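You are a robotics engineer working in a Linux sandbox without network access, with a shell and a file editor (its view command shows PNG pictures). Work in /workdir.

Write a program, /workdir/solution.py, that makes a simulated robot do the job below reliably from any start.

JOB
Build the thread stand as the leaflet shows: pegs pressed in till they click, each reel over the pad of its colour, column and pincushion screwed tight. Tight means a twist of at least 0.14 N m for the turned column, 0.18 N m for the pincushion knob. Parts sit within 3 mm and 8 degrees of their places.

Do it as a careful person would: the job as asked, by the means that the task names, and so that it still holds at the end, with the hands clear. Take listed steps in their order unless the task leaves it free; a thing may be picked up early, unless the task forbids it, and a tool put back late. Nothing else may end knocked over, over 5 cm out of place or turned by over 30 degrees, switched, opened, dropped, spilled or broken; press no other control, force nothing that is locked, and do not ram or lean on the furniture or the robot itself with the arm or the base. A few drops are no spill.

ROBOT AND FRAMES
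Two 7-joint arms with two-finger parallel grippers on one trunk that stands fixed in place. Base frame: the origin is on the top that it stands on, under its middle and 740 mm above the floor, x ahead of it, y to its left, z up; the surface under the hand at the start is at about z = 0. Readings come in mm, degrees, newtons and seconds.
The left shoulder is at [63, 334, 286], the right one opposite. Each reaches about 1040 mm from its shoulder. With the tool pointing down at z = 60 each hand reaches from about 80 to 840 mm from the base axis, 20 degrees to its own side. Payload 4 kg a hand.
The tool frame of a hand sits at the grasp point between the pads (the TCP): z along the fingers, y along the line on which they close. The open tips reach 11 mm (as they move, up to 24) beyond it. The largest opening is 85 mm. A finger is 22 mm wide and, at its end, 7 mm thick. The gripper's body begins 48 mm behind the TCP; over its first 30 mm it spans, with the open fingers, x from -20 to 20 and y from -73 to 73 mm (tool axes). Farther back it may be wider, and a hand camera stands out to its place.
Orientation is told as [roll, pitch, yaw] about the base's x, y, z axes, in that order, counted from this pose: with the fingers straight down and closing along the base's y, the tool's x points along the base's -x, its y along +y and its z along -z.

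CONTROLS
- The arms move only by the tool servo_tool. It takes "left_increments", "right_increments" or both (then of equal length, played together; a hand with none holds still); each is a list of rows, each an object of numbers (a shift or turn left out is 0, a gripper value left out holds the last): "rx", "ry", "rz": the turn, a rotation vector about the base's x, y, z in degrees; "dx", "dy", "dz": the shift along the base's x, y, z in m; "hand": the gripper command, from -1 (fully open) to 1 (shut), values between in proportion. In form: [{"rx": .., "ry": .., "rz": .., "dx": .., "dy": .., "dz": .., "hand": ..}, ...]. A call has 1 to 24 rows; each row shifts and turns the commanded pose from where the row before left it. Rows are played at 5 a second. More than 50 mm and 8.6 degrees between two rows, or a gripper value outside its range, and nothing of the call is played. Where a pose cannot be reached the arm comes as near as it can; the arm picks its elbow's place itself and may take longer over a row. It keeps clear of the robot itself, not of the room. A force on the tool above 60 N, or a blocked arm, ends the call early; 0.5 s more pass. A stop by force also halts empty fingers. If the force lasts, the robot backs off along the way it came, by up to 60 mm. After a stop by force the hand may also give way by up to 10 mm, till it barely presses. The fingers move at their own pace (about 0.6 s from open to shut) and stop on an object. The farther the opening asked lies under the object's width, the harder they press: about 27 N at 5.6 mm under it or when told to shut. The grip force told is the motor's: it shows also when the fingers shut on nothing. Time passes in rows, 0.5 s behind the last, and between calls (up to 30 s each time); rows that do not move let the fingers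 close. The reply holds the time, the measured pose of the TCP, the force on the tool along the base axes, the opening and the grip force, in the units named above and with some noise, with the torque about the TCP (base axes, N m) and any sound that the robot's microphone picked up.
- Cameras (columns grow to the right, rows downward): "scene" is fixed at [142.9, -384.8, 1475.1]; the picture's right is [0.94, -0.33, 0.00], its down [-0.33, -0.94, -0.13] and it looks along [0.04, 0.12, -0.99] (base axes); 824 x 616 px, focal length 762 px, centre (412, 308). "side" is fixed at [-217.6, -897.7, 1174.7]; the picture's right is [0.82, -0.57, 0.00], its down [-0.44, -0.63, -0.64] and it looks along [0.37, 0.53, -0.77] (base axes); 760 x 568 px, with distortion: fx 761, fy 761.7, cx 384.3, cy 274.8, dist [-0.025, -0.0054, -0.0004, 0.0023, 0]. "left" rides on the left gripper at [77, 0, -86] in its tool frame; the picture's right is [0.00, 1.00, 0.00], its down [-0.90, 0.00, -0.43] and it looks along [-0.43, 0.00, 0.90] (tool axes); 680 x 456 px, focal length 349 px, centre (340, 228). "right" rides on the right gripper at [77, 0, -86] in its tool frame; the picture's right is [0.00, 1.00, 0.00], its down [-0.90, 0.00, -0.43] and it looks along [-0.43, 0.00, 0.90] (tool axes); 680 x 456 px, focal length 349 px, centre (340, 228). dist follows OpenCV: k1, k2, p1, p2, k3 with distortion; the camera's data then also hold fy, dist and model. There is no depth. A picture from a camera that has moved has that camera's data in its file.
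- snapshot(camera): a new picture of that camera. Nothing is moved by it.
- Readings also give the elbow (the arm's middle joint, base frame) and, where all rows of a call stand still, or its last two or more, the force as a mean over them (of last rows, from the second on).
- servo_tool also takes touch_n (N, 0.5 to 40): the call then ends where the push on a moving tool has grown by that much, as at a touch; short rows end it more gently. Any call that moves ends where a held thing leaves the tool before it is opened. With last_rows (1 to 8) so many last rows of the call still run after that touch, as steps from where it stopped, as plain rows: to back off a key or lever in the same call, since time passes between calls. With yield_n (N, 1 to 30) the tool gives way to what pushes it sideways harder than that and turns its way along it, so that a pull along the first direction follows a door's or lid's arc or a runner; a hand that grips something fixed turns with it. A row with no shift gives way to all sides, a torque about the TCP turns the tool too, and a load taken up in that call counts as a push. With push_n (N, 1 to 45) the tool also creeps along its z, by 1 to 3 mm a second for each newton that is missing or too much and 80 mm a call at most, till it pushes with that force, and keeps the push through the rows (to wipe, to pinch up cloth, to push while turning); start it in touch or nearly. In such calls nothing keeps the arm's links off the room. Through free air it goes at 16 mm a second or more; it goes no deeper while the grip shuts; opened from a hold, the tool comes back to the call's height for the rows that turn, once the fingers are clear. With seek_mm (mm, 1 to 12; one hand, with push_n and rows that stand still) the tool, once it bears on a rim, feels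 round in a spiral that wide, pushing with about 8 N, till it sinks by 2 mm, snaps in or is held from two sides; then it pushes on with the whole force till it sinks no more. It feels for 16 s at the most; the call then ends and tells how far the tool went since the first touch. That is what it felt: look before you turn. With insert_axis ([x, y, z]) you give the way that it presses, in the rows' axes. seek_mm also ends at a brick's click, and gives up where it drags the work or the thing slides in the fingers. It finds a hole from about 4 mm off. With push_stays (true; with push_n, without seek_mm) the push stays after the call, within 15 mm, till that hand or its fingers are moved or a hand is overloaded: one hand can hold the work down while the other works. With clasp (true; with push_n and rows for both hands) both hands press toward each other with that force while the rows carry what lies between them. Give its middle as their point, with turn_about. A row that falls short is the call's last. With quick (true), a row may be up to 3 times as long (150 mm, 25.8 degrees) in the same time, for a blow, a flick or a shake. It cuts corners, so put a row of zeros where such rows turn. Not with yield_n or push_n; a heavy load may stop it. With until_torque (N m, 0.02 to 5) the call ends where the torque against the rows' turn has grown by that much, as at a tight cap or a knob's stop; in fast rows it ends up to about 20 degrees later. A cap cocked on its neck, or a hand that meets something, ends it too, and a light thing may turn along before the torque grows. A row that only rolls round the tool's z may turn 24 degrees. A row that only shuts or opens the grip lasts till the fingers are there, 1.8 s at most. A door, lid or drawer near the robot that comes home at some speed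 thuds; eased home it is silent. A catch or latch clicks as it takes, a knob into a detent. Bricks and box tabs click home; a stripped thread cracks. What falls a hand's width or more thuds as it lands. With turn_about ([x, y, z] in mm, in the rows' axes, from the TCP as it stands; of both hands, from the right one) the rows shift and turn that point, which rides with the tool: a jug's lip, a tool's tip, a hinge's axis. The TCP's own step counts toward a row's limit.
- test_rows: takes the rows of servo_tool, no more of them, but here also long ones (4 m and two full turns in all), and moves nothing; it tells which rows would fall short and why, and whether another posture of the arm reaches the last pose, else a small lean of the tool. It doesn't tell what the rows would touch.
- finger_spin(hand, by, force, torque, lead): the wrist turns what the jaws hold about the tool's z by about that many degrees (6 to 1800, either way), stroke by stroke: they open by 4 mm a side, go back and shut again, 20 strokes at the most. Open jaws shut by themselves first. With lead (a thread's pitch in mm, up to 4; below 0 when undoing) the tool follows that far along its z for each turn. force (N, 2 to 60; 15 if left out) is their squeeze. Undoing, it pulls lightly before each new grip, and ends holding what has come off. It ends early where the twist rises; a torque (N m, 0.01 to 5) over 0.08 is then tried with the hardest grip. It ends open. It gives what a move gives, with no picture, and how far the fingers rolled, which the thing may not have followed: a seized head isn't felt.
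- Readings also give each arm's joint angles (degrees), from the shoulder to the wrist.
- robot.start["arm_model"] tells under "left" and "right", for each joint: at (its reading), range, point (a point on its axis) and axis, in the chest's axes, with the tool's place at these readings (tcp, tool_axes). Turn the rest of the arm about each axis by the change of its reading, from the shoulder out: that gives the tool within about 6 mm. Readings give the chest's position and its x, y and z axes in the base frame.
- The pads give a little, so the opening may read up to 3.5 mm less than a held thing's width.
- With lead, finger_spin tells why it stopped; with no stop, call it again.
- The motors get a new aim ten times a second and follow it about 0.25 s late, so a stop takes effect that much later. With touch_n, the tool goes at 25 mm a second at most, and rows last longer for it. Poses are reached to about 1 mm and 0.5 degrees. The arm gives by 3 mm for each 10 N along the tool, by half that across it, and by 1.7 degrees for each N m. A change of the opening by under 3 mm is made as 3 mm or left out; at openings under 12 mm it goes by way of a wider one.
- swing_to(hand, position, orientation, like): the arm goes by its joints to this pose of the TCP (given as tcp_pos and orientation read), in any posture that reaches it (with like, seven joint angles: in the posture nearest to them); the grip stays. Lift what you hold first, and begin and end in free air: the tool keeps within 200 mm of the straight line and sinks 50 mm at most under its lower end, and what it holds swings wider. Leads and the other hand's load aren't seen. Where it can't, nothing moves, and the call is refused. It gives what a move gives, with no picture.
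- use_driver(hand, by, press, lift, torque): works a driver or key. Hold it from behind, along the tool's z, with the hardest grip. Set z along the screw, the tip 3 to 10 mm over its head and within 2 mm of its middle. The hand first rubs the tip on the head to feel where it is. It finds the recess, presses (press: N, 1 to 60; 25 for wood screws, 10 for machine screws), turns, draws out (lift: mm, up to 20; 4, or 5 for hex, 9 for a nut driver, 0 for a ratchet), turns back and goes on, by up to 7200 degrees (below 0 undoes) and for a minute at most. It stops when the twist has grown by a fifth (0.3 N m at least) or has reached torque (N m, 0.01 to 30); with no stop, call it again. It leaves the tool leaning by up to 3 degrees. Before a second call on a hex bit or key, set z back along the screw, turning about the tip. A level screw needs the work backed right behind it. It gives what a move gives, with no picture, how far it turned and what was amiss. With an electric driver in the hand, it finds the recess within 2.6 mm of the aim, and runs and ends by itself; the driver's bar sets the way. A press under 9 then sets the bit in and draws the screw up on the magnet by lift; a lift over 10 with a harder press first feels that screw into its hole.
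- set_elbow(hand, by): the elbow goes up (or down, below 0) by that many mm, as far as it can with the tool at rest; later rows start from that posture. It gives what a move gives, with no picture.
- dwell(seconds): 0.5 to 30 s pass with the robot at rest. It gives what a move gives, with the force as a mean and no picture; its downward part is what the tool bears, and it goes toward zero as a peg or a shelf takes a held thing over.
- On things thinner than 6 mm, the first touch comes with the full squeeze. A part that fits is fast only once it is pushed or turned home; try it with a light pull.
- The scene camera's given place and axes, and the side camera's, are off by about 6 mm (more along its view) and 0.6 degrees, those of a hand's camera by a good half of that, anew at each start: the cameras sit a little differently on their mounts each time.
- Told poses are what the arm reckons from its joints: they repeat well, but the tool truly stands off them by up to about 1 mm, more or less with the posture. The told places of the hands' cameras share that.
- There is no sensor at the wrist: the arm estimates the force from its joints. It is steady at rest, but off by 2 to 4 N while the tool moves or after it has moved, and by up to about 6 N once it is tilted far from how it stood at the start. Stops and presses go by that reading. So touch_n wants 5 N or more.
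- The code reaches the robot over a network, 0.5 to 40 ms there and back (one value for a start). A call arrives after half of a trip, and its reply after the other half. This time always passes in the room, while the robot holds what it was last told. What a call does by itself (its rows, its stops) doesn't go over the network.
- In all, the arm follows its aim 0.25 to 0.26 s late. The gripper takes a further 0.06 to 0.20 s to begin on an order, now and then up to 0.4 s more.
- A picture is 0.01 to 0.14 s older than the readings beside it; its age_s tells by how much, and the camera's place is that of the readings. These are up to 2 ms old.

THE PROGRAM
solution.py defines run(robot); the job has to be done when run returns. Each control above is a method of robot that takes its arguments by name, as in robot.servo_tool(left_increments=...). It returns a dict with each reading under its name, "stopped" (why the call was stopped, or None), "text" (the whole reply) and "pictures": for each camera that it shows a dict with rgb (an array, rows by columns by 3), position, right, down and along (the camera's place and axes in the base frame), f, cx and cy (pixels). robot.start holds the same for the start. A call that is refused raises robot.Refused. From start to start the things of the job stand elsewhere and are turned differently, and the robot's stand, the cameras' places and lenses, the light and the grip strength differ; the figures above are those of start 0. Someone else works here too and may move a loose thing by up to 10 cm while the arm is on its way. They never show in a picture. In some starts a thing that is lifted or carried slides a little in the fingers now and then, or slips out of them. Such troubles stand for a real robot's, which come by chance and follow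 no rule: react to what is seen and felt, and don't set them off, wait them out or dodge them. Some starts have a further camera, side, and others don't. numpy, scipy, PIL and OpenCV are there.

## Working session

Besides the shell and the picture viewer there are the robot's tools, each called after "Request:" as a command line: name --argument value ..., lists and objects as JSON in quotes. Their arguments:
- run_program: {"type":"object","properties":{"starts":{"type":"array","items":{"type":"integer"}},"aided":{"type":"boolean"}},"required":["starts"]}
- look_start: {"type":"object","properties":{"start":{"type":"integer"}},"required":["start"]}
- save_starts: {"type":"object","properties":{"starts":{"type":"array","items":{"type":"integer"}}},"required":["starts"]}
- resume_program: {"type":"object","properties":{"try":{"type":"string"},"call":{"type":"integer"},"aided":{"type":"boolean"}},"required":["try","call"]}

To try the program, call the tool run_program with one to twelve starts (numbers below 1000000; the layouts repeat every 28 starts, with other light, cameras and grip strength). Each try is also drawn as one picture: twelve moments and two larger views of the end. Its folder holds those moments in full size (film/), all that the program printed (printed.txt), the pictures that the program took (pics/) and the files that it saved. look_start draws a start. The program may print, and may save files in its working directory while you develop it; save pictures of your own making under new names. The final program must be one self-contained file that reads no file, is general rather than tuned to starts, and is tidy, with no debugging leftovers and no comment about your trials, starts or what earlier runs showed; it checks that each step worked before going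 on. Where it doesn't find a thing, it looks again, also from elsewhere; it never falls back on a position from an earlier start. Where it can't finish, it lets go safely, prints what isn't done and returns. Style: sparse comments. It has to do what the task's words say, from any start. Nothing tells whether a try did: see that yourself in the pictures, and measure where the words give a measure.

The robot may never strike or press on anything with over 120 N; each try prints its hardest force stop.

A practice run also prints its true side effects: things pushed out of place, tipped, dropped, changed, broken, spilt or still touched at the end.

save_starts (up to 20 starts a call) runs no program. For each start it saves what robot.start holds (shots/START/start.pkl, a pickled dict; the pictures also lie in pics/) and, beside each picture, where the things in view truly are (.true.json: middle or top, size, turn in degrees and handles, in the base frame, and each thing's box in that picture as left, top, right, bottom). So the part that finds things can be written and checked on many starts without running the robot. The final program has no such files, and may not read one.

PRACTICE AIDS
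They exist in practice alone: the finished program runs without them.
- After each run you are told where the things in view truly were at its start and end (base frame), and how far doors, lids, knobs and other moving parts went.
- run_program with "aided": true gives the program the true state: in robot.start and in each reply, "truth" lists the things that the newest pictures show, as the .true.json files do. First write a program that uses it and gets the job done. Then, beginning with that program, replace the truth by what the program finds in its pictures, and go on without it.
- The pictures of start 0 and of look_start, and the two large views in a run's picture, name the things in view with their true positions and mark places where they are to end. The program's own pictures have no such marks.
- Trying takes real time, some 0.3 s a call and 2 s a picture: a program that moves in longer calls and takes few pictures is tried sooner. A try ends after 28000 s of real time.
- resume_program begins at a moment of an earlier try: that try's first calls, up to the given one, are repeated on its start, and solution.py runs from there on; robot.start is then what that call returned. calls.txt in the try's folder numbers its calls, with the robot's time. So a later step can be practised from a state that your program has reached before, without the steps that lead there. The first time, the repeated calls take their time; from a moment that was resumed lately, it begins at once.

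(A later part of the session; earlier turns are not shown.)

```bash
cd /workdir/dev; cat p1_geom.py p3_arm.py
```

```text
"""Builds the thread stand: five pegs, five reels, the column, the pin dish and the pincushion knob.

Lengths are in mm, angles in degrees. Every part is a solid of revolution, placed by the middle of its
underside (base) and its axis. A pose of a hand is a pair (TCP position, matrix of the tool's axes).
"""
import collections
import copy
import itertools

import cv2
import numpy as np
from scipy import ndimage
from scipy.optimize import linear_sum_assignment
from scipy.spatial.transform import Rotation

UP, SIDEWAYS = np.array([0.0, 0.0, 1.0]), np.array([0.0, 1.0, 0.0])
LEVEL = np.diag([-1.0, 1.0, -1.0])
DOWNWARD = np.diag([1.0, -1.0, -1.0])

COLOURS = ('red', 'yellow', 'green', 'blue', 'white')
BOARD_TOP = 8.0
FOOT_RADIUS, FOOT_TOP, STUD_TOP = 78.0, 22.0, 35.0
PAD_CIRCLE, PAD_TOP = 55.0, 32.0
PITCH = 1.25

# log red/green, log blue/green and log brightness over the table's; then the spreads of saturation, hue and brightness
MATERIALS = {
    'table': (-0.08, 0.00, -0.05, 0.02, 0.02, 0.30), 'tray': (-0.13, 0.15, 0.10, 0.025, 0.02, 0.30),
    'wood': (0.18, -0.30, -0.10, 0.06, 0.03, 0.35), 'walnut': (0.15, -0.02, -0.75, 0.11, 0.09, 0.30),
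    'brass': (0.22, -0.80, -0.15, 0.22, 0.06, 0.45), 'steel': (0.00, 0.03, -0.05, 0.04, 0.04, 0.40),
    'hole': (0.20, -0.30, -1.60, 0.40, 0.35, 0.50), 'red': (0.72, -0.06, -0.70, 0.24, 0.07, 0.35),
    'yellow': (0.20, -0.85, -0.50, 0.25, 0.05, 0.35), 'green': (-0.30, -0.40, -0.80, 0.16, 0.10, 0.35),
    'blue': (-0.18, 0.45, -0.80, 0.14, 0.09, 0.38), 'white': (0.04, -0.06, -0.10, 0.05, 0.03, 0.35),
    'red pad': (0.82, 0.00, -0.25, 0.18, 0.03, 0.25), 'yellow pad': (0.17, -0.93, 0.08, 0.22, 0.04, 0.20),
    'green pad': (-0.43, -0.39, -0.35, 0.13, 0.04, 0.25), 'blue pad': (-0.28, 0.52, -0.25, 0.11, 0.04, 0.22),
    'white pad': (0.00, 0.00, 0.38, 0.025, 0.025, 0.18)}


class Trouble(Exception):
    """A step did not work, but may on another attempt."""


class Stopped(Trouble):
    """An arm met something where free air was expected."""


class GiveUp(Exception):
    """The job cannot be finished."""


def unit(v):
    return v / np.linalg.norm(v, axis=-1, keepdims=True)


def about(axis, degrees):
    return Rotation.from_rotvec(np.multiply.outer(degrees, axis), degrees=True).as_matrix()


def rotvec(R):
    return Rotation.from_matrix(R).as_rotvec(degrees=True)


def angle(a, b):
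    return np.degrees(np.arccos(np.clip(np.dot(a, b), -1, 1)))


def wrap(degrees):
    return (degrees + 180) % 360 - 180


def heading(v):
    return np.degrees(np.arctan2(v[..., 1], v[..., 0]))


def flat(degrees):
    a = np.radians(degrees)
    return np.stack([np.cos(a), np.sin(a), np.zeros_like(a)], -1)


def gap(a, b):
    return np.linalg.norm((np.asarray(a) - b)[..., :2], axis=-1)


def frame(axis):
    """Axes whose z is the given one and whose y is level."""
    y = np.cross(UP, axis)
    y = unit(y) if np.linalg.norm(y) > 1e-6 else SIDEWAYS
    return np.column_stack([np.cross(y, axis), y, axis])


def align(a, b):
    """The smallest turn that takes direction a to direction b."""
    n = np.cross(a, b)
    return about(unit(n), angle(a, b)) if np.linalg.norm(n) > 1e-9 else np.eye(3)


class Shape:
    """Outline: (radius, height, material up to the next corner), from the underside out, up and in.

    key: the material to search for; lies: its tilt when on its side; seats: heights at which the pads can take it,
    the usual one first; width: what the jaws then read; leans: how far the tool may lean from its axis when upright.
    """

    def __init__(self, outline, key=None, lies=None, seats=(), width=None, leans=(0,)):
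        self.corners = np.array([c[:2] for c in outline], float)
        self.materials = [c[2] for c in outline[:-1]]
        self.radius, self.height = self.corners.max(0)
        self.key, self.lies = key, lies
        self.seats, self.width, self.leans, self.plain = seats, width, leans, self
        self.reversible = np.allclose(self.corners[::-1] * [1, -1] + [0, self.height], self.corners)
        slopes = heading(np.diff(self.corners, axis=0))
        self.rims = [corner for i, corner in enumerate(self.corners[1:-1])
                     if wrap(slopes[i + 1] - slopes[i]) > 38 or self.materials[i] != self.materials[i + 1]]
        self.cloud = self.surface(7.0)[0]
        self.patches = self.surface(np.clip(self.radius / 4, 3.0, 10.0))
        self.section = np.zeros((int(self.height * 5) + 5, int(self.radius * 5) + 5), np.uint8)
        cv2.fillPoly(self.section, [np.round(self.corners * 5 + [0, 1]).astype(np.int32)], 1)
        self.section = cv2.erode(self.section, np.ones((3, 3), np.uint8)).astype(bool)

    def endwise(self):
        """The same shape, as the jaws take it by its two ends."""
        shape = copy.copy(self)
        shape.width = self.height
        return shape

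    def contains(self, local):
        rows, columns = self.section.shape
        return self.section[np.clip(local[..., 2] * 5 + 1.5, 0, rows - 1).astype(int),
                            np.minimum(np.hypot(local[..., 0], local[..., 1]) * 5 + 0.5, columns - 1).astype(int)]

    def surface(self, step):
        """Points, normals, areas and material numbers, about a step apart."""
        out = []
        for i, (a, b) in enumerate(zip(self.corners, self.corners[1:])):
            length = np.linalg.norm(b - a)
            rings = int(np.ceil(length / step))
            out_r, out_z = (b - a)[::-1] * [1, -1] / length
            for k in range(rings):
                r, z = a + (b - a) * (k + 0.5) / rings
                n = max(6, int(2 * np.pi * r / step))
                ring = flat((np.arange(n) + k % 2 / 2) * 360 / n)
                out.append((ring * r + UP * z, ring * out_r + UP * out_z, np.full(n, 2 * np.pi * r * length / rings / n),
                            np.full(n, list(MATERIALS).index(self.materials[i]))))
        return [np.concatenate(column) for column in zip(*out)]


def reel_shape(colour):
    return Shape([(0, 0.8, 'hole'), (4.3, 0.8, 'wood'), (16, 0, 'wood'), (16, 5, 'wood'), (14.8, 5, colour), (14.8, 41, 'wood'),
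                  (16, 41, 'wood'), (16, 46, 'wood'), (4.3, 45.2, 'hole'), (0, 45.2, None)],
                 key=colour, lies=90.0, seats=(32, 23, 39), width=32, leans=(0, 10, 20, 30, 45, 60))


PEG = Shape([(0, 0, 'wood'), (2.8, 0, 'wood'), (4, 1.2, 'wood'), (4, 66.8, 'wood'), (2.8, 68, 'wood'), (0, 68, None)],
            key='wood', lies=90.0, seats=(54, 34, 41, 47, 61), width=8, leans=(0, 10, 20, 30, 40))
SOCKET = Shape([(0, 0, 'wood'), (9.5, 0, 'wood'), (9.5, 16, 'wood'), (5.1, 16, 'hole'), (0, 16, None)])
COLUMN = Shape([(0, 0, 'walnut'), (11.8, 0, 'walnut'), (11.8, 16, 'walnut'), (8.8, 22, 'walnut'), (8.8, 45, 'walnut'),
                (12.2, 52, 'walnut'), (12.2, 85, 'walnut'), (3.9, 85, 'steel'), (3.9, 109, 'steel'), (0, 109, None)],
               key='walnut', lies=90.0, seats=(72, 58, 65, 80, 8), width=24.7, leans=(0, 10, 20, 30))
DISH = Shape([(0, 0, 'hole'), (4.1, 0, 'brass'), (48, 0, 'brass'), (48, 9, 'brass'), (45, 9, 'brass'), (45, 3, 'brass'),
              (12, 3, 'brass'), (12, 16, 'brass'), (4.1, 16, 'hole'), (0, 16, None)],
             key='brass', seats=(12,), width=24, leans=(0, 8, 15))
KNOB = Shape([(0, 0, 'walnut'), (14.7, 0, 'walnut'), (14.7, 12, 'walnut'), (17.6, 12, 'walnut'), (17.6, 21.5, 'red'),
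              (23.2, 33, 'red'), (19.8, 45, 'red'), (9.5, 49.5, 'red'), (0, 50, None)],
             key='red', lies=76.0, seats=(35,), width=46, leans=(0, 10, 20))
DISC = Shape([(0, 0, 'walnut'), (77.6, 0, 'walnut'), (77.6, 18.5, 'walnut'), (71, FOOT_TOP, 'walnut'), (3.9, FOOT_TOP, 'steel'),
              (3.9, STUD_TOP, 'steel'), (0, STUD_TOP, None)], key='walnut')
REELS = {c: reel_shape(c) for c in COLOURS}
PADS = {c: Shape([(0, 0, c), (19.6, 0, c), (19.6, 10, c + ' pad'), (4.1, 9.2, 'hole'), (0, 9.2, None)]) for c in COLOURS}


class Thing:
    def __init__(self, name, shape, base, axis=UP):
        self.name, self.shape = name, shape
        self.base, self.axis = np.array(base, float), np.array(axis, float)

    def at(self, base, axis=None):
        return Thing(self.name, self.shape, base, self.axis if axis is None else axis)

    def carried(self, pose):
        return self.at(pose[0] + pose[1] @ self.base, pose[1] @ self.axis)

    def relative(self, pose):
        return self.at((self.base - pose[0]) @ pose[1], self.axis @ pose[1])

    def flipped(self):
        return self.at(self.top, -self.axis)

    @property
    def top(self):
        return self.base + self.axis * self.shape.height

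    @property
    def middle(self):
        return self.base + self.axis * self.shape.height / 2

    @property
    def tilt(self):
        return angle(self.axis, UP)

    def cloud(self):
        return self.base + self.shape.cloud @ frame(self.axis).T

    def hides(self, points, eye):
        """Which of the points lie behind this thing, seen from the eye."""
        axes = frame(self.axis)
        local, rays = (points - self.base) @ axes, unit(eye - points) @ axes
        reach = np.hypot(self.shape.radius, self.shape.height / 2)
        offset = UP * self.shape.height / 2 - local
        nearest = (offset * rays).sum(1)
        hidden = ((offset ** 2).sum(1) - nearest ** 2 < reach ** 2) & (nearest > -reach)
        steps = np.maximum(nearest[hidden] - reach, 0.8)[:, None] + np.arange(0, 2 * reach, 1.5)
        hidden[hidden] = self.shape.contains(local[hidden, None] + rays[hidden, None] * steps[..., None]).any(1)
        return hidden


class Foot:
    """The foot's middle on the table and the heading of its first pad."""

    def __init__(self, base, turn):
        self.base, self.turn = np.array(base, float), turn

    def place(self, colour=None):
        if colour is None:
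            return self.base.copy()
        return self.base + PAD_CIRCLE * flat(self.turn + 72.0 * COLOURS.index(colour))

    def pieces(self):
        pads = [Thing(c + ' pad', PADS[c], self.place(c) + UP * FOOT_TOP) for c in COLOURS]
        return [Thing('foot', DISC, self.base)] + pads


# ---------------------------------------------------------------- arms

UPPER_ARM, FOREARM, WRIST = 420.8, 314.3, 309.5
JAW_SPAN = 85.0


def tip_reach(opening):
    """How far the fingertips lie beyond the TCP."""
    return np.sqrt(57.0 ** 2 - (opening / 2 - 5.5) ** 2) - 33.0


def hand_boxes(opening, closing_to=None):
    """Low and high corners, in tool axes with y mirrored, of the room that fingers, body and camera take."""
    closing_to = opening if closing_to is None else closing_to
    inner, outer, tip, back = closing_to / 2, opening / 2, tip_reach(closing_to), tip_reach(opening)
    boxes = np.array([[-11, inner, back - 18, 11, outer + 8, tip],
                      [-12, inner, back - 40, 12, outer + 16, back - 18],
                      [-20, inner, -50, 20, outer + 31, back - 40],
                      [-20, 0, -78, 20, max(outer + 31, 60), -48],
                      [-44, 0, -130, 44, 62, -78],
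                      [-47, 0, -350, 47, 47, -130],
                      [30, 0, -122, 105, 25, -66],
                      [30, 0, -205, 85, 50, -140]], float)
    return boxes[:, :3], boxes[:, 3:]


def box_corners(box):
    low, high = np.asarray(box)[..., None, :]
    return low + np.array(list(itertools.product((0, 1), repeat=3))) * (high - low)


def box_distance(points, boxes):
    """Distance of points in tool axes to each box."""
    q = np.concatenate([points[:, :1], np.abs(points[:, 1:2]), points[:, 2:]], 1)[:, None]
    return np.linalg.norm(np.maximum(np.maximum(boxes[0] - q, q - boxes[1]), 0), axis=2)


def upright(point, turn):
    """The pose with the fingers straight down and the camera toward the given heading."""
    return np.array(point, float), about(UP, float(turn)) @ DOWNWARD


def tube(a, b, radius, step=18.0):
    a, b = np.array(a, float), np.array(b, float)
    ring = flat(np.linspace(0, 360, int(6.3 * radius / step), endpoint=False)) @ frame(unit(b - a)).T * radius
    line = np.linspace(a, b, int(np.linalg.norm(b - a) / step) + 2)
    return (line[:, None] + ring).reshape(-1, 3)


def trunk(arms):
    """The robot's fixed parts, as convex clouds."""
    plate = np.mgrid[-110:76:15.4, -30:31:15, 85:131:15].reshape(3, -1).T
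    posts = [tube(arm.shoulder * [1, 1, 0], arm.shoulder + UP * 50, 52) for arm in arms]
    return posts + [tube([0, 0, 0], [0, 0, 85], 48), plate, tube([0, 0, 130], [-150, 0, 800], 24)]


class Link:
    """The robot's calls, with its newest readings and whether a click has been heard."""

    def __init__(self, robot):
        self.robot, self.now, self.clicked = robot, dict(robot.start), False

    def call(self, name, **arguments):
        reply = getattr(self.robot, name)(**arguments)
        self.now.update(reply)
        self.clicked |= any(line.startswith('heard') and ('snap' in line or 'click' in line) for line in reply['text'].splitlines())
        return reply


class Arm:
    def __init__(self, link, name):
        self.link, self.name = link, name
        self.side = 1 if name == 'left' else -1
        chest = np.array(link.now['chest position'])
        self.shoulder = np.append(link.now['arm_model'][name]['point'][0][:2], 0) + chest
        self.aim = self.pose
        self.opening = self.read('width')
        self.held = None
        self.parked = False

    def read(self, what):
        return np.array(self.link.now[f'{self.name}_{what}'], float)

    @property
    def pose(self):
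        return self.read('tcp_pos'), Rotation.from_euler('xyz', self.read('orientation'), degrees=True).as_matrix() @ LEVEL

    def posture(self, p, R):
        """Joint angles with the elbow straight up, and where the elbow and wrist then lie."""
        wrist = p - WRIST * R[..., 2]
        w = wrist - self.shoulder
        r, d = np.hypot(w[..., 0], w[..., 1]), np.linalg.norm(w, axis=-1)
        bend = 180 - np.degrees(np.arccos(np.clip((UPPER_ARM ** 2 + FOREARM ** 2 - d ** 2) / (2 * UPPER_ARM * FOREARM), -1, 1)))
        lean = np.degrees(np.arctan2(r, w[..., 2]) - np.arccos(np.clip((UPPER_ARM ** 2 + d ** 2 - FOREARM ** 2) / (2 * UPPER_ARM * d), -1, 1)))
        turn = about(UP, heading(w))
        M = np.swapaxes(turn @ about(SIDEWAYS, lean + bend), -1, -2) @ R
        q5, q7 = heading(M[..., 2]), wrap(np.degrees(np.arctan2(M[..., 2, 1], -M[..., 2, 0])) - 180)
        q6 = np.degrees(np.arccos(np.clip(M[..., 2, 2], -1, 1)))
        s = self.side
        joints = np.stack([-s * heading(w), lean, 0 * lean, bend, s * q5, q6, s * q7], -1)
        return joints, self.shoulder + UPPER_ARM * (turn @ about(SIDEWAYS, lean))[..., 2], wrist

    def body(self, pose=None):
        """Upper arm, forearm, wrist and hand as convex clouds, at a pose or as they are now."""
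        p, R = pose or self.pose
        _, elbow, wrist = self.posture(p, R)
        elbow = elbow if pose else self.read('elbow')
        hand = np.mgrid[-45:106:15, -60:61:15, -205:25:19].reshape(3, -1).T
        hand = hand[(hand[:, 0] < 25) | (hand[:, 2] < -65)]
        return [tube(self.shoulder, elbow, 55), tube(elbow, wrist, 55), tube(wrist, p - 130 * R[:, 2], 50), p + hand @ R.T]

    def strain(self, p, R):
        """A cost that grows toward the joints' limits and is infinite beyond them."""
        q, _, wrist = self.posture(p, R)
        slack = np.stack([140 - abs(q[..., 0]), q[..., 1] + 25, 143 - q[..., 3], q[..., 3] - 18, 110 - abs(q[..., 4]),
                          q[..., 5] - 10, 113 - q[..., 5], 165 - abs(q[..., 6]), gap(wrist, self.shoulder) / 4 - 25], -1)
        scale = np.array([20, 10, 5, 10, 30, 8, 8, 25, 10])
        return np.where(slack.min(-1) > 0, np.exp(-np.maximum(slack, 0) / scale).sum(-1), np.inf)

    def polar(self, pose):
        """The wrist's distance and heading from the shoulder, the TCP's height, the tool's two tilts and its roll."""
        p, R = pose
        w = p - WRIST * R[:, 2] - self.shoulder
        local = about(UP, -heading(w)) @ R
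        tilt = align(-UP, local[:, 2])
        return np.array([np.hypot(*w[:2]), heading(w), p[2], *rotvec(tilt)[:2], heading((tilt.T @ local)[:, 0])])

    def from_polar(self, v):
        R = about(UP, v[1]) @ Rotation.from_rotvec([v[3], v[4], 0], degrees=True).as_matrix() @ about(UP, v[5]) @ DOWNWARD
        p = self.shoulder + v[0] * flat(v[1]) + WRIST * R[:, 2]
        return np.array([p[0], p[1], v[2]]), R

    def arc(self, a, b):
        """Poses from a to b along which the wrist goes round the shoulder and no joint winds up."""
        def between(t):
            v = start + (end - start) * t
            half = np.radians(np.clip(end[1] - start[1], -140, 140)) / 2
            v[0] = max(v[0] * np.cos(half) / np.cos((2 * t - 1) * half), min(v[0], 280))
            return self.from_polar(v)

        start, end = self.polar(a), self.polar(b)
        fine = [between(t) for t in np.linspace(0, 1, 13)]
        steps = [max(np.linalg.norm(q[0] - p[0]) / 42, np.linalg.norm(rotvec(q[1] @ p[1].T)) / 7.5, 1e-6) for p, q in zip(fine, fine[1:])]
        count = np.cumsum([0] + steps)
        marks = np.linspace(0, count[-1], int(np.ceil(count[-1])) + 1)[1:]
        return [between(t) for t in np.interp(marks, count, np.linspace(0, 1, 13))]

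    @staticmethod
    def line(a, b, step=45.0, turn=8.0):
        shift, spin = b[0] - a[0], rotvec(b[1] @ a[1].T)
        n = int(np.ceil(max(np.linalg.norm(shift) / step, np.linalg.norm(spin) / turn, 1e-6)))
        return [(a[0] + shift * k / n, Rotation.from_rotvec(spin * k / n, degrees=True).as_matrix() @ a[1]) for k in range(1, n + 1)]

    def rows(self, poses):
        return [dict(zip(('dx', 'dy', 'dz', 'rx', 'ry', 'rz'), map(float, [*(b[0] - a[0]) / 1000, *rotvec(b[1] @ a[1].T)])))
                for a, b in zip([self.aim] + poses, poses)]

    def can_follow(self, poses):
        keys = [poses[i] for i in np.unique(np.linspace(0, len(poses) - 1, 24).round().astype(int))]
        try:
            return 'fall short' not in self.link.call('test_rows', **{self.name + '_increments': self.rows(keys)})['text']
        except self.link.robot.Refused:
            return False

    def follow(self, poses, opening=None, **options):
        """Plays the poses; returns why it stopped early, or None."""
        self.parked = False
        poses = [pose for a, b in zip([self.aim] + poses, poses) for pose in self.line(a, b, 49.0, 8.4)]
        for i in range(0, len(poses), 24):
            rows = self.rows(poses[i:i + 24])
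            if opening is not None:
                self.opening = opening
                rows[0]['hand'] = float(np.clip(1 - 2 * opening / JAW_SPAN, -1, 1))
            stopped = self.link.call('servo_tool', **{self.name + '_increments': rows}, **options)['stopped']
            self.aim = self.pose if stopped or 'push_n' in options else poses[i:i + 24][-1]
            if stopped:
                return stopped
        return None

    def travel(self, poses, opening=None):
        """Goes through free air and comes to rest."""
        stopped = self.follow(poses + poses[-1:], opening)
        if stopped:
            raise Stopped(f'the {self.name} arm {stopped.split(";")[0]}')
        miss = np.linalg.norm(self.pose[0] - poses[-1][0])
        if miss > 2.5 or np.linalg.norm(rotvec(self.pose[1] @ poses[-1][1].T)) > 1.5:
            self.aim = self.pose
            if miss > 25 or self.follow(self.line(self.aim, poses[-1]) + poses[-1:]) or np.linalg.norm(self.pose[0] - poses[-1][0]) > 4:
                self.aim = self.pose
                raise Trouble(f'the {self.name} arm fell short')

    def shifted(self, by):
        return self.aim[0] + by, self.aim[1]

    def settle(self, pose, point, within=0.3):
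        """Trims the aim until a point fixed in the tool is measured to lie where it would at the pose."""
        for _ in range(3):
            p, R = self.pose
            miss = pose[0] + pose[1] @ point - p - R @ point
            if np.linalg.norm(miss * [1, 1, 0.4]) < within:
                return
            self.follow([self.shifted(np.clip(miss, -6, 6))])

    def jaws(self, opening):
        self.follow([self.aim], opening)
        for _ in range(2):
            if abs(self.read('width') - opening) < 2.5 or (opening == 0 and self.read('grasp_force') > 12):
                break
            self.follow([self.aim] * 2)
        return float(self.read('width'))

    @staticmethod
    def grips(shape, width):
        return shape.width - (6 if shape is KNOB else 4) < width < shape.width + 3

    def spin(self, **arguments):
        reply = self.link.call('finger_spin', hand=self.name, **arguments)
        self.aim, self.opening = self.pose, float(self.read('width'))
        return reply

    def swing(self, pose):
        """Takes the pose with the elbow up, whatever the posture was."""
        self.link.call('swing_to', hand=self.name, position=pose[0].tolist(), like=self.posture(*pose)[0].tolist(),
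                       orientation=Rotation.from_matrix(pose[1] @ LEVEL).as_euler('xyz', degrees=True).tolist())
        self.aim = pose if np.linalg.norm(self.pose[0] - pose[0]) < 2.5 else self.pose

    def unwind(self):
        """Rolls the hand back from the end of its range."""
        p, R = self.aim
        roll = self.read('joint angles')[6]
        if abs(roll) > 120:
            self.follow([(p, R @ about(UP, -self.side * roll * share)) for share in (0.35, 0.7, 0.7)])

    def straighten(self):
        """Brings the elbow back up, since it drifts as the arm moves."""
        drift = abs(self.read('joint angles') - self.posture(*self.aim)[0]).max()
        if drift > 30 and self.aim[0][2] > 215 and not self.held:
            self.swing(self.aim)
        elif 30 < drift < 85:
            self.link.call('set_elbow', hand=self.name, by=200)
```

```bash
cd /workdir/dev; cat p2a_view.py p2b_find.py
```

```text
# ---------------------------------------------------------------- cameras

class Eye:
    """What is learnt about a hand's camera: how it sits off its told place, and its colour cast."""

    def __init__(self):
        self.trim = np.zeros(6)
        self.tints = np.zeros((160, 160))
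        self.level = np.log(125.0)


class View:
    """A hand camera's picture. Its maps (clear, labels, odds) have half the picture's size."""

    def __init__(self, picture, eye, pose, opening, bodies):
        self.picture, self.eye, self.pose, self.opening = picture, eye, pose, opening
        self.rgb = picture['rgb']
        self.size = np.array(self.rgb.shape[1::-1])
        self.told = np.column_stack([picture[k] for k in ('right', 'down', 'along')])
        fingers = [pose[0] + box_corners(corners) @ pose[1].T for corners in self.hand()]
        self.clear = ~self.silhouette(fingers + bodies, 3)
        self.clear[[0, -1]] = self.clear[:, [0, -1]] = False
        self.labels = self.odds = None

    def silhouette(self, bodies, border):
        mask = np.zeros(self.size[::-1] // 2, np.uint8)
        for body in bodies:
            body = body[(body - self.picture['position']) @ self.told[:, 2] > 10]
            if len(body) > 2:
                cv2.fillConvexPoly(mask, cv2.convexHull((self.project(body) // 2).astype(np.int32)), 1)
        return cv2.dilate(mask, np.ones((border, border), np.uint8)).astype(bool)

    def hand(self):
        low, high = hand_boxes(self.opening, max(self.opening - 2.5, 0))
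        return [np.array([a, b]) * [1, side, 1] for a, b in zip(low[:4], high[:4]) for side in (1, -1)]

    def camera(self, trim=0.0):
        trim = self.eye.trim + trim
        return self.picture['position'] + self.told @ trim[:3], self.told @ Rotation.from_rotvec(trim[3:], degrees=True).as_matrix()

    def project(self, points, trim=0.0):
        place, axes = self.camera(trim)
        q, lens = (points - place) @ axes, self.picture
        x, y = (np.clip(q[..., i] / np.maximum(q[..., 2], 1), -5, 5) for i in (0, 1))
        if lens.get('dist') is not None:
            k1, k2, p1, p2, k3 = lens['dist']
            r2 = np.minimum(x * x + y * y, 2)
            k = 1 + r2 * (k1 + r2 * (k2 + r2 * k3))
            x, y = x * k + 2 * p1 * x * y + p2 * (r2 + 2 * x * x), y * k + p1 * (r2 + 2 * y * y) + 2 * p2 * x * y
        return np.stack([x * lens['f'] + lens['cx'] - 0.5, y * lens.get('fy', lens['f']) + lens['cy'] - 0.5], -1)

    def below(self, height):
        """Where each pixel's ray meets a level plane."""
        place, axes = self.camera()
        rows, columns = 2 * np.indices(self.clear.shape, np.float32) + 1
        lens = self.picture
        rays = np.dstack([columns - lens['cx'], rows - lens['cy'], 0 * rows + lens['f']]) @ axes.T.astype(np.float32)
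        return place.astype(np.float32) + rays * np.float32(place[2] - height) / np.maximum(-rays[..., 2:], 1)

    def cells(self, uv):
        """The maps' rows and columns at these picture points."""
        return tuple(np.moveaxis(np.clip((uv + 0.5) // 2, 0, self.size // 2 - 1).astype(int), -1, 0)[::-1])

    def sees(self, points, things):
        """Which points are in the picture and hidden by neither the hand nor the things."""
        place = self.camera()[0]
        uv = self.project(points)
        seen = ((uv > 4) & (uv < self.size - 5)).all(1)
        start, rays = (place - self.pose[0]) @ self.pose[1], (points - place) @ self.pose[1]
        for corners in self.hand():
            cuts = (corners[:, None] - start) / np.where(abs(rays) < 1e-9, 1e-9, rays)
            enter, leave = cuts.min(0).max(1), cuts.max(0).min(1)
            seen &= ~((enter < leave) & (enter < 1) & (leave > 0))
        for thing in things:
            if seen.any():
                seen[seen] = ~thing.hides(points[seen], place)
        return seen

    def edges(self, uv, normals, reach):
        """Contrast along each normal, in steps of half a pixel."""
        steps = np.arange(-reach - 1, reach + 1.01, 0.5)
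        across = normals[:, ::-1] * [1, -1]
        lines = (uv[:, None, None] + across[:, None, None] * np.array([-1.0, 0, 1])[:, None, None]
                 + normals[:, None, None] * steps[:, None]).astype(np.float32)
        colours = cv2.remap(self.rgb, lines.reshape(len(uv), -1, 2), None, cv2.INTER_CUBIC, borderMode=cv2.BORDER_REPLICATE)
        colours = colours.reshape(len(uv), 3, -1, 3).mean(1) @ np.array([[1 / 3, 1.3, 0], [1 / 3, -1.3, -1.3], [1 / 3, 0, 1.3]])
        change = colours[:, 4:] - colours[:, :-4]
        return steps[2:-2], np.linalg.norm(change, axis=2) / (colours[..., 0].mean(1, keepdims=True) + 25)


def contour(thing, place, step):
    """Points and tangents of the rims and of the outline, seen from a place."""
    axes, shape = frame(thing.axis), thing.shape
    eye = (place - thing.base) @ axes
    points, tangents = [], []
    for r, z in shape.rims:
        n = int(np.clip(2 * np.pi * r / step, 10, 72))
        turns = (np.arange(n) + 0.5) * 360 / n
        points.append(flat(turns) * r + UP * z)
        tangents.append(flat(turns + 90))
    for a, b in zip(shape.corners, shape.corners[1:]):
        dr, dz = b - a
        cosine = (a[0] + dr / dz * (eye[2] - a[1])) / max(np.hypot(*eye[:2]), 1e-6) if dz > 2 else 1
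        if abs(cosine) < 0.97:
            n = int(np.ceil(dz / step))
            r, z = (a + (b - a) * ((np.arange(n) + 0.5) / n)[:, None]).T
            for out in flat(heading(eye) + np.degrees(np.arccos(cosine)) * np.array([1, -1])):
                points.append(out * r[:, None] + UP * z[:, None])
                tangents.append(np.tile(unit(out * dr + UP * dz), (n, 1)))
    return thing.base + np.concatenate(points) @ axes.T, np.concatenate(tangents) @ axes.T


def fit(build, spread, views, others=(), slack=3.0, trimmed=False):
    """Moves the things that build(x) gives until their contours lie on the pictures' edges.

    x starts at zero with the given spread; if trimmed, its last six numbers adjust the camera.
    Returns x, and the share of the contours that found an edge: of those that each number moves, and of all.
    """
    spread = np.array(spread, float)
    x, nudges = np.zeros(len(spread)), np.diag(np.full(len(spread), 0.05))
    for width in slack * np.array([1, 0.7, 0.45, 0.3, 0, 0]):
        variants = [(build(v), v[-6:] if trimmed else 0.0) for v in [x, *(x + nudges)]]
        things, trim = variants[0]
        found = []
        for view in views:
            place = view.camera(trim)[0]
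            scale = view.picture['f'] / np.linalg.norm(things[0].middle - place)
            lines = [contour(thing, place, 5 / scale) for thing in things]
            points, tangents = (np.concatenate(column) for column in zip(*lines))
            seen = view.sees(points, [*things, *others])
            if seen.sum() < 8:
                continue
            uv = np.array([view.project(np.concatenate([new.base + (line[0] - old.base) @ align(old.axis, new.axis).T
                                                        for line, old, new in zip(lines, things, moved)])[seen], shift)
                           for moved, shift in variants])
            normals = unit(view.project(points[seen] + tangents[seen] * 0.2, trim) - uv[0])[:, ::-1] * [1, -1]
            blur = max(width * scale, 1.0)
            steps, contrast = view.edges(uv[0], normals, np.ceil(2 * blur) + 1)
            inner = contrast[:, 1:-1]
            peaks = (inner >= contrast[:, :-2]) & (inner >= contrast[:, 2:])
            best = (peaks * np.sqrt(inner) * np.exp(-0.5 * (steps[1:-1] / blur) ** 2)).argmax(1) + 1
            before, at, after = (contrast[np.arange(len(best)), best + k] for k in (-1, 0, 1))
            miss = steps[best] + 0.25 * np.clip((after - before) / np.maximum(2 * at - before - after, 1e-6), -1, 1)
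            strength = np.clip((at - 0.04) / 0.15, 0, 1) * peaks.any(1)
            found.append((((uv[1:] - uv[0]) * normals).sum(2).T / 0.05, miss, strength, np.full(len(miss), 0.6 * blur)))
        if not found:
            return x, 0 * x, 0.0
        slopes, miss, strength, scatter = (np.concatenate(column) for column in zip(*found))
        change = np.zeros(len(x))
        for _ in range(4):
            weights = strength / (scatter ** 2 + (miss - slopes @ change) ** 2) / 3
            firmness = slopes.T @ (slopes * weights[:, None]) + np.diag(spread ** -2)
            change = np.linalg.solve(firmness, slopes.T @ (weights * miss) - x / spread ** 2)
        x = x + change
    hits = np.minimum(2 * strength, 1) * (abs(miss - slopes @ change) < 1.0)
    return x, hits @ slopes ** 2 / ((slopes ** 2).sum(0) + 1e-6), hits.mean()


# ---------------------------------------------------------------- finding things

NAMES = list(MATERIALS)
CELL = 5.0
CELLS = np.moveaxis(np.mgrid[-80:640:CELL, -1000:1100:CELL, 0:1][..., 0], 0, -1)


def tones(view):
    soft = cv2.resize(view.rgb.astype(np.float32), view.clear.shape[::-1], interpolation=cv2.INTER_AREA) + 4
    return np.log(soft[..., 0] / soft[..., 1]), np.log(soft[..., 2] / soft[..., 1]), np.log(soft.mean(2))


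def note_tints(view):
    """Counts the tints of the ground before the robot, from which the camera's cast follows."""
    a, b, _ = tones(view)
    ground = view.below(0)
    front = view.clear & (abs(ground[..., 0] - 220) < 200) & (abs(ground[..., 1]) < 450)
    view.eye.tints += np.histogram2d(a[front], b[front], 160, [[-0.8, 0.8]] * 2)[0]


def cast(eye):
    mass = np.sqrt(ndimage.gaussian_filter(eye.tints, 1.5))
    votes = sum(weight * ndimage.shift(mass, -100 * np.array(MATERIALS[name][:2]), order=1)
                for name, weight in (('table', 1.5), ('tray', 1), ('wood', 1)))[45:115, 45:115]
    return (np.array(np.unravel_index(votes.argmax(), votes.shape)) - 34.5) / 100


def likelihoods(view):
    a, b, light = tones(view)
    a, b = (tone - np.float32(shift) for tone, shift in zip((a, b), cast(view.eye)))
    table = view.clear & (np.hypot(a - MATERIALS['table'][0], b - MATERIALS['table'][1]) < 0.03)
    if table.sum() > 1000:
        view.eye.level = np.median(light[table])
    light -= view.eye.level
    for a0, b0, light0, rich, hue, bright in MATERIALS.values():
        cos, sin = (float(f(np.arctan2(b0, a0))) for f in (np.cos, np.sin))
        da, db = a - a0, b - b0
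        far = ((da * cos + db * sin) / rich) ** 2 + ((db * cos - da * sin) / hue) ** 2 + ((light - light0) / bright) ** 2
        yield (1 + far / 6) ** -4.5 / (rich * hue * bright) + 0.5


def labels(view):
    if view.labels is None:
        view.labels, best = np.zeros(view.clear.shape, np.uint8), 0
        for number, chance in enumerate(likelihoods(view)):
            view.labels[chance > best] = number
            best = np.maximum(best, chance)
    return view.labels


def odds(view, ground):
    """For each material and pixel, tenths of the log odds that it shows this material and not the ground."""
    if view.odds is None:
        chances = np.array([chance.astype(np.float16) for chance in likelihoods(view)])
        table, tray, wood = (chances[NAMES.index(name)] for name in ('table', 'tray', 'wood'))
        bare = np.maximum(np.maximum(table, tray), wood * ground.on_board('wood', view.below(BOARD_TOP), 6))
        other = 0.8 * bare.astype(np.float32) + 0.2 * chances.mean(0, np.float32)
        view.odds = np.array([(10 * np.clip(np.log(chance / other), -2, 3) * view.clear).astype(np.int8) for chance in chances])
    return view.odds


def explain(things, views, ground):
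    """Takes the colours of known things out of the odds, so that nothing else is found in them."""
    for view, thing in itertools.product(views, things):
        row, column = np.nonzero(view.silhouette([thing.cloud()], 5))
        shown = odds(view, ground)[:, row, column]
        own = np.maximum(shown[np.unique(thing.shape.patches[3])].max(0), 0)
        view.odds[:, row, column] = np.maximum(shown - own, np.minimum(shown, -3))


class Ground:
    """The table's side edges, the leaflet's lower edge and the two boards, as the views show them.

    The edges also keep what was seen earlier, and stay within any wall that a hand has felt.
    """

    def __init__(self, views, earlier=None):
        votes, seen = np.zeros((len(NAMES), *CELLS.shape[:2])), np.zeros(CELLS.shape[:2])
        for view in views:
            cells = view.cells(view.project(CELLS + UP * BOARD_TOP / 2))
            votes += view.clear[cells] & (labels(view)[cells] == np.arange(len(NAMES))[:, None, None])
            seen += view.clear[cells]
        share = dict(zip(NAMES, votes / np.maximum(seen, 1)))
        x, y = CELLS[:, 0, 0], CELLS[0, :, 1]
        counts = dict(zip(NAMES, votes[:, (x > 40) & (x < 340)].sum(1)))
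        table = counts['table'] > 2.3 * (counts['steel'] + counts['white'] + counts['white pad']) + 12
        strips, _ = ndimage.label(ndimage.binary_closing(ndimage.binary_opening(table, np.ones(4)) | (abs(y) < 380), np.ones(65)))
        span = [*y[strips == strips[y == 0]], *((earlier.right, earlier.left) if earlier else ())]
        self.felt = earlier.felt if earlier else [-np.inf, np.inf]
        self.right, self.left = np.clip([min(span), max(span)], *self.felt)
        inside = (CELLS[..., 1] > self.right) & (CELLS[..., 1] < self.left)
        self.boards = {}
        for name in ('tray', 'wood'):
            mask = ndimage.binary_fill_holes(ndimage.binary_closing(inside & (share[name] > 0.4), np.ones((3, 3))))
            patches, count = ndimage.label(ndimage.binary_opening(mask, np.ones((10, 10))))
            if count:
                patch = CELLS[patches == 1 + np.bincount(patches.ravel())[1:].argmax()]
                middle, size, turn = cv2.minAreaRect(patch[:, :2].astype(np.float32))
                self.boards[name] = np.array(middle), np.array(size) / 2 + CELL / 2, about(UP, turn)[:2, :2]
        paper = ndimage.binary_closing(share['white pad'] + share['white'] + share['steel'] > 0.5, np.ones((1, 9)))
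        rows = x[((paper & inside & (abs(CELLS[..., 1] - self.middle()) < 300)).sum(1) * CELL > 150) & (x > 250)]
        self.far = max(self.corners()[:, 0].max(), rows.min() - 25 if len(rows) else 0)

    def corners(self):
        signs = np.array([[1, 1], [1, -1], [-1, 1], [-1, -1]])
        return np.concatenate([middle + (signs * half) @ axes.T for middle, half, axes in self.boards.values()] or [[[300, 0]]])

    def middle(self):
        return self.corners()[:, 1].mean()

    def on_board(self, name, points, margin):
        if name not in self.boards:
            return np.zeros(points.shape[:-1], bool)
        middle, half, axes = self.boards[name]
        return (abs((points[..., :2] - middle) @ axes) < half + margin).all(-1)

    def height(self, points, margin=4.0):
        return BOARD_TOP * (self.on_board('tray', points, margin) | self.on_board('wood', points, margin))

    def bearing(self, thing):
        """The thing, raised if it seems to have sunk in."""
        cloud = thing.cloud()
        return thing.at(thing.base + UP * max((self.height(cloud, -6) - cloud[:, 2]).max() - 0.5, 0))

    def holds(self, points, margin=0.0):
        y = points[..., 1]
        return (points[..., 0] < self.far + 25 - margin) & (y > self.right + margin) & (y < self.left - margin)

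    def spots(self):
        """Places on the bare table, away from its edges and the boards."""
        cells = CELLS[::5, ::5].reshape(-1, 3)
        return cells[self.holds(cells, 80) & (self.height(cells, 40) == 0) & (cells[:, 0] > 80)]


def evidence(things, view, ground, shifts, others=()):
    """The things' patches that the view shows: their area, and their summed odds at each shift along the ground."""
    place = view.camera()[0]
    columns = []
    for thing in things:
        points, normals, areas, materials = thing.shape.patches
        axes = frame(thing.axis)
        points = thing.base + points @ axes.T
        facing = (unit(place - points) * (normals @ axes.T)).sum(1)
        columns.append([column[facing > 0.1] for column in (points, areas * facing, materials)])
    points, areas, materials = (np.concatenate(column) for column in zip(*columns))
    seen = view.sees(points, [*things, *others])
    middle = things[0].middle
    row, column = view.cells(view.project(points[seen]) + (view.project(middle + shifts) - view.project(middle))[:, None])
    return areas[seen].sum(), odds(view, ground)[materials[seen], row, column] @ areas[seen] / 10


def best_views(views, point, others, most=4):
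    """The nearest views that show the point."""
    probes = point + 12 * np.concatenate([flat(np.arange(4) * 90.0), [UP]])
    shown = [(view.sees(probes, others).mean() / np.linalg.norm(view.camera()[0] - point), i) for i, view in enumerate(views)]
    return [views[i] for worth, i in sorted(shown, reverse=True)[:most] if worth > 0]


def likeness(things, views, ground, others=()):
    """The mean odds over what the views show of the things, and that area."""
    area, total = np.sum([[area, total[0]] for area, total in
                          (evidence(things, view, ground, np.zeros((1, 3)), others) for view in views)], 0)
    return total / max(area, 1.0), area / len(views)


def seeds(shape, views, ground, others, margin):
    """Places where the views show the shape's chief material, on the ground or on top of other things."""
    found, region = np.zeros(CELLS.shape[:2]), ground.holds(CELLS, margin - 40)
    tops = np.zeros(found.shape)
    for other in others:
        tops = np.maximum(tops, other.cloud()[:, 2].max() * (gap(CELLS, other.middle) < other.shape.radius + 20))
    low = min(shape.radius, shape.height / 2)
    for height in {shape.height / 2, *np.arange(low, tops.max() + low + 1, max(1.5 * low, 8))}:
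        cells = region & ((height <= tops + low) | (height == shape.height / 2))
        places, votes, seen = CELLS[cells] + UP * (ground.height(CELLS[cells], 0) + height)[:, None], 0.0, 0.5
        for view in views:
            pixels = view.cells(view.project(places))
            votes, seen = votes + np.maximum(odds(view, ground)[NAMES.index(shape.key)][pixels] - 5, 0), seen + view.clear[pixels]
        found[cells] = np.maximum(found[cells], votes / seen)
    blur = max(shape.radius / 2, 3) / CELL
    found = ndimage.gaussian_filter(found, blur) - ndimage.gaussian_filter(found, 4 * blur)
    peaks = (found == ndimage.maximum_filter(found, 5)) & (found > 0.7) & ground.holds(CELLS, margin) & (CELLS[..., 0] > -50)
    places = CELLS[peaks][np.argsort(-found[peaks])]
    return places + UP * ground.height(places, 0)[:, None]


def surroundings(point, views, others):
    """The views that show the point best, and the things round it."""
    near = [other for other in others if gap(other.middle, point) < 160]
    return best_views(views, point, [other for other in near if other.shape is not DISC]), near


def best_posture(postures, seed, views, ground, near):
    """The posture (a list of things round the origin) that suits the colours best, moved to its place near the seed."""
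    shifts = np.mgrid[-6:7, -6:7, 0:1].reshape(3, -1).T * np.clip(postures[0][0].shape.radius / 7, 2.0, 4.0)
    options = []
    for posture in postures:
        things = [thing.at(thing.base + seed) for thing in posture]
        total = sum(evidence(things, view, ground, shifts, near)[1] for view in views)
        options.append((total.max(), [thing.at(thing.base + shifts[total.argmax()]) for thing in things]))
    return max(options, key=lambda option: option[0])[1]


def tumbled(name, shape, seed, views, ground, near):
    """The few postures near the seed, at any height and tilt, that suit the colours best."""
    chance = np.random.default_rng(0)
    picked = chance.permutation(len(shape.patches[0]))[:160]
    points, normals, areas, materials = (column[picked] for column in shape.patches)
    span = max(shape.radius, shape.height / 2)
    near = [other for other in near if gap(other.cloud(), seed).min() < span + 15 or gap(other.middle, seed) < other.shape.radius]
    top = max([seed[2]] + [other.cloud()[:, 2].max() for other in near])
    middles = chance.uniform(seed - [0.7 * span, 0.7 * span, 0], [*(seed[:2] + 0.7 * span), top + span], (1600, 3))
    axes = unit(chance.normal(size=(1600, 3)))
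    for spread in np.geomspace(0.35, 0.04, 9):
        across = unit(np.cross(axes, [0.31, 0.52, 0.8]))
        frames = np.stack([across, np.cross(axes, across), axes], 1)
        offsets, outward = (points - UP * shape.height / 2) @ frames, normals @ frames
        middles[:, 2] = np.maximum(middles[:, 2], ground.height(middles, -span) - 1 - offsets[..., 2].min(1))
        core = middles[:, None] + 0.85 * offsets
        totals = -sum(other.shape.contains((core - other.base) @ frame(other.axis)) @ areas for other in near) * 40.0 * len(views)
        for view in views:
            facing = np.maximum(outward @ unit(view.camera()[0] - middles)[..., None], 0)[..., 0]
            row, column = view.cells(view.project(middles[:, None] + offsets))
            totals = totals + (odds(view, ground)[materials, row, column] * facing) @ areas
        ranks, leaders = np.argsort(-totals), []
        while len(ranks) and len(leaders) < 12:
            leaders.append(ranks[0])
            alike = axes[ranks] @ axes[ranks[0]]
            alike = (abs(alike) if shape.reversible else alike) > 0.9
            ranks = ranks[~alike | (np.linalg.norm(middles[ranks] - middles[ranks[0]], axis=1) > span / 2)]
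        best = [Thing(name, shape, middles[i] - axes[i] * shape.height / 2, axes[i]) for i in leaders[:3]]
        parents, moved = np.repeat(leaders, 40), np.arange(40 * len(leaders))[:, None] % 40 > 0
        middles = middles[parents] + moved * chance.normal(size=(len(parents), 3)) * spread * span * 0.6
        axes = unit(axes[parents] + moved * chance.normal(size=(len(parents), 3)) * spread)
    return best


def lying(name, shape, turn):
    """The part on its side round the origin."""
    axis = about(flat(turn), shape.lies) @ UP
    lowest = (shape.corners @ [-np.hypot(*axis[:2]), axis[2]]).min()
    return Thing(name, shape, -axis * [1, 1, 0] * shape.height / 2 - UP * lowest, axis)


def resting(name, shape):
    """The usual ways in which a loose part stands or lies round the origin."""
    yield [Thing(name, shape, np.zeros(3))] + [Thing('socket', SOCKET, np.zeros(3))] * (shape is PEG)
    if shape.lies and shape is not PEG:
        yield from ([lying(name, shape, turn)] for turn in np.arange(0, 180 if shape.reversible else 360, 15.0))


def levelled(thing, ground):
    """The part standing or lying flat on the ground, if it nearly does."""
    shape, spot = thing.shape, thing.middle * [1, 1, 0] + UP * ground.height(thing.middle, 0)
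    for plain in [thing.at(np.zeros(3), UP)] + ([lying(thing.name, shape, heading(thing.axis) + 90)] if shape.lies else []):
        if angle(plain.axis, thing.axis) < 6 and abs(plain.middle[2] + spot[2] - thing.middle[2]) < 3.5:
            return plain.at(plain.base + spot)
    return None


def refine(things, views, others, shift=3.0, rise=2.0, tilt=8.0):
    """Fits a part, and whatever stands upright with it, to the edges."""
    part, axes = things[0], frame(things[0].axis)

    def build(x):
        axis = unit(part.axis + axes[:, :2] @ np.radians(x[3:]))
        return [part.at(part.middle + x[:3] - axis * part.shape.height / 2, axis)] + [t.at(t.base + x[:3]) for t in things[1:]]

    x, _, support = fit(build, [shift, shift, rise, tilt, tilt], views, others, slack=shift)
    return build(x), support


def best_refit(part, view, others):
    """Fits a loose part in a close view; a reel or the dish may turn out to lean on something."""
    thing = part[0]

    def stood(axis):
        return [thing.at(thing.middle - axis * thing.shape.height / 2, axis)]

    guesses, tilt = [part], 4.0
    if thing.shape is DISH or (thing.shape in REELS.values() and thing.tilt < 50):
        lean = 7.0 if thing.shape is DISH else 13.0
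        guesses += [stood(UP)] + [stood(about(flat(turn), lean) @ UP) for turn in (0.0, 90.0, 180.0, 270.0)]
    if thing.shape is KNOB and thing.tilt < 7:
        guesses, tilt = [stood(UP)], 0.1
    fits = [refine(refine(guess, [view], others, 4.0, 1.5, tilt)[0], [view], others, 1.5, 1.0, tilt / 2) for guess in guesses]
    return max(fits, key=lambda entry: entry[1] + 0.03 * (entry is fits[0]))


def fit_held(held, view, touched=False):
    """Where the part lies between the pads, and the support for that; a touch has settled how far it has slid."""
    down, pads = -unit(view.pose[1][2] * [1, 0, 1]), UP * (tip_reach(held.shape.width) - 10)

    def fitted(slide, tilt):
        def build(x):
            turn = about(SIDEWAYS, tilt + x[3])
            shift = np.cross(down, SIDEWAYS) * x[0] + SIDEWAYS * x[1] + down * (slide + x[2])
            return [held.at(pads + turn @ (held.base - pads) + shift, turn @ held.axis).carried(view.pose)]

        x, _, support = fit(build, [2.0 if touched else 1.0, 0.4, 0.6 if touched else 1.5, 2.0], [view])
        return build(x)[0].relative(view.pose), support - 0.04 * sum([slide != 0, slide < -4, tilt != 0])

    fits = []
    for tilt in (0, 6, -6, 12, -12, 20, -20):
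        if all(support < 0.7 for _, support in fits):
            fits += [fitted(slide, tilt) for slide in ((0,) if touched else (0, 4, 8, 12, 17, -4, -8, -12))]
    return max(fits, key=lambda entry: entry[1])


def fit_height(thing, view, others, span):
    """How high a part sits on its upright axis, and the support for that."""
    fits = []
    for lift in np.arange(0, span + 1, 4.0):
        x, _, support = fit(lambda x: [thing.at(thing.base + UP * lift + x)], [0.4, 0.4, 2.0], [view], others, 2.0)
        fits.append((thing.at(thing.base + UP * lift + x), support))
    return max(fits, key=lambda entry: entry[1] + 0.04 * (entry is fits[0]))


class Sighting:
    """A part (with its socket, if it has one) fitted to some views, and how well they bear it out."""

    def __init__(self, things, views, ground, near, seated=False):
        self.views, self.near = views, near
        self.things, _ = refine(things, views, near)
        part, beside = self.things[0], near + self.things[1:]
        part = part.flipped() if part.shape.reversible and part.tilt > 90 else part
        plain = levelled(part, ground)
        self.things[:1], self.support = refine([plain or part], views, beside, 1.5, 1.0, 2.0)
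        self.like, self.area = likeness(self.things[:1], views, ground, beside)
        self.part = self.things[0] = ground.bearing(self.things[0])
        self.likely = self.support > (0.6 if part.shape is PEG else 0.5) and self.like > 0
        self.clear = bool(plain or seated or things[1:]) and self.support > 0.68 and self.like > 0.3
        self.prior = 1.1 if plain or things[1:] else 0.55 if part.shape is DISH and part.tilt > 90 else 1.0

    def worth(self, like=None):
        like = min(self.like if like is None else like, 2)
        return self.prior * self.support ** 2 * (like + 1) * np.sqrt(self.area * len(self.views))


def sightings(name, shape, views, ground, others, most, thorough):
    """The likeliest places for such a part: in the usual postures or, if thorough, in any."""
    found = []
    for margin in (15, -20)[:1 + thorough]:
        places = [seed for seed in seeds(shape, views, ground, others, margin) if margin > 0 or not ground.holds(seed, 15)]
        for seed in places[:most]:
            chosen, near = surroundings(seed + UP * shape.height / 2, views, others)
            if len(chosen) > thorough:
                postures = [best_posture(list(resting(name, shape)), seed, chosen, ground, near)]
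                postures += [[thing] for thing in tumbled(name, shape, seed, chosen, ground, near)] if thorough else []
                found += [Sighting(things, chosen, ground, near) for things in postures]
        found = [sighting for sighting in found if (sighting.likely if thorough else sighting.clear)]
        if any(sighting.support > 0.68 for sighting in found):
            break
    return distinct(found)


def distinct(found):
    kept = []
    for sighting in sorted(found, key=lambda sighting: -sighting.worth()):
        if all(np.linalg.norm(sighting.part.middle - other.part.middle) > sighting.part.shape.radius + 8 for other in kept):
            kept.append(sighting)
    return kept


def sort_reels(colours, views, ground, others, thorough):
    """The reels of these colours; each colour goes to the reel that it suits best, given the rest."""
    found = distinct([s for c in colours for s in sightings(c + ' reel', REELS[c], views, ground, others, 4 if thorough else 6, thorough)])
    reels = [[Thing(c + ' reel', REELS[c], s.part.base, s.part.axis) for c in colours] for s in found]
    likes = [np.array([likeness([reel], s.views, ground, s.near)[0] for reel in row]) for row, s in zip(reels, found)]
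    worths = [[s.worth(like) * (like > max(0, row.max() - 0.3)) for like in row] for row, s in zip(likes, found)]
    for i, k in zip(*linear_sum_assignment(worths, maximize=True)) if found else []:
        if worths[i][k] > 0:
            found[i].part = found[i].things[0] = reels[i][k]
            yield found[i]
```

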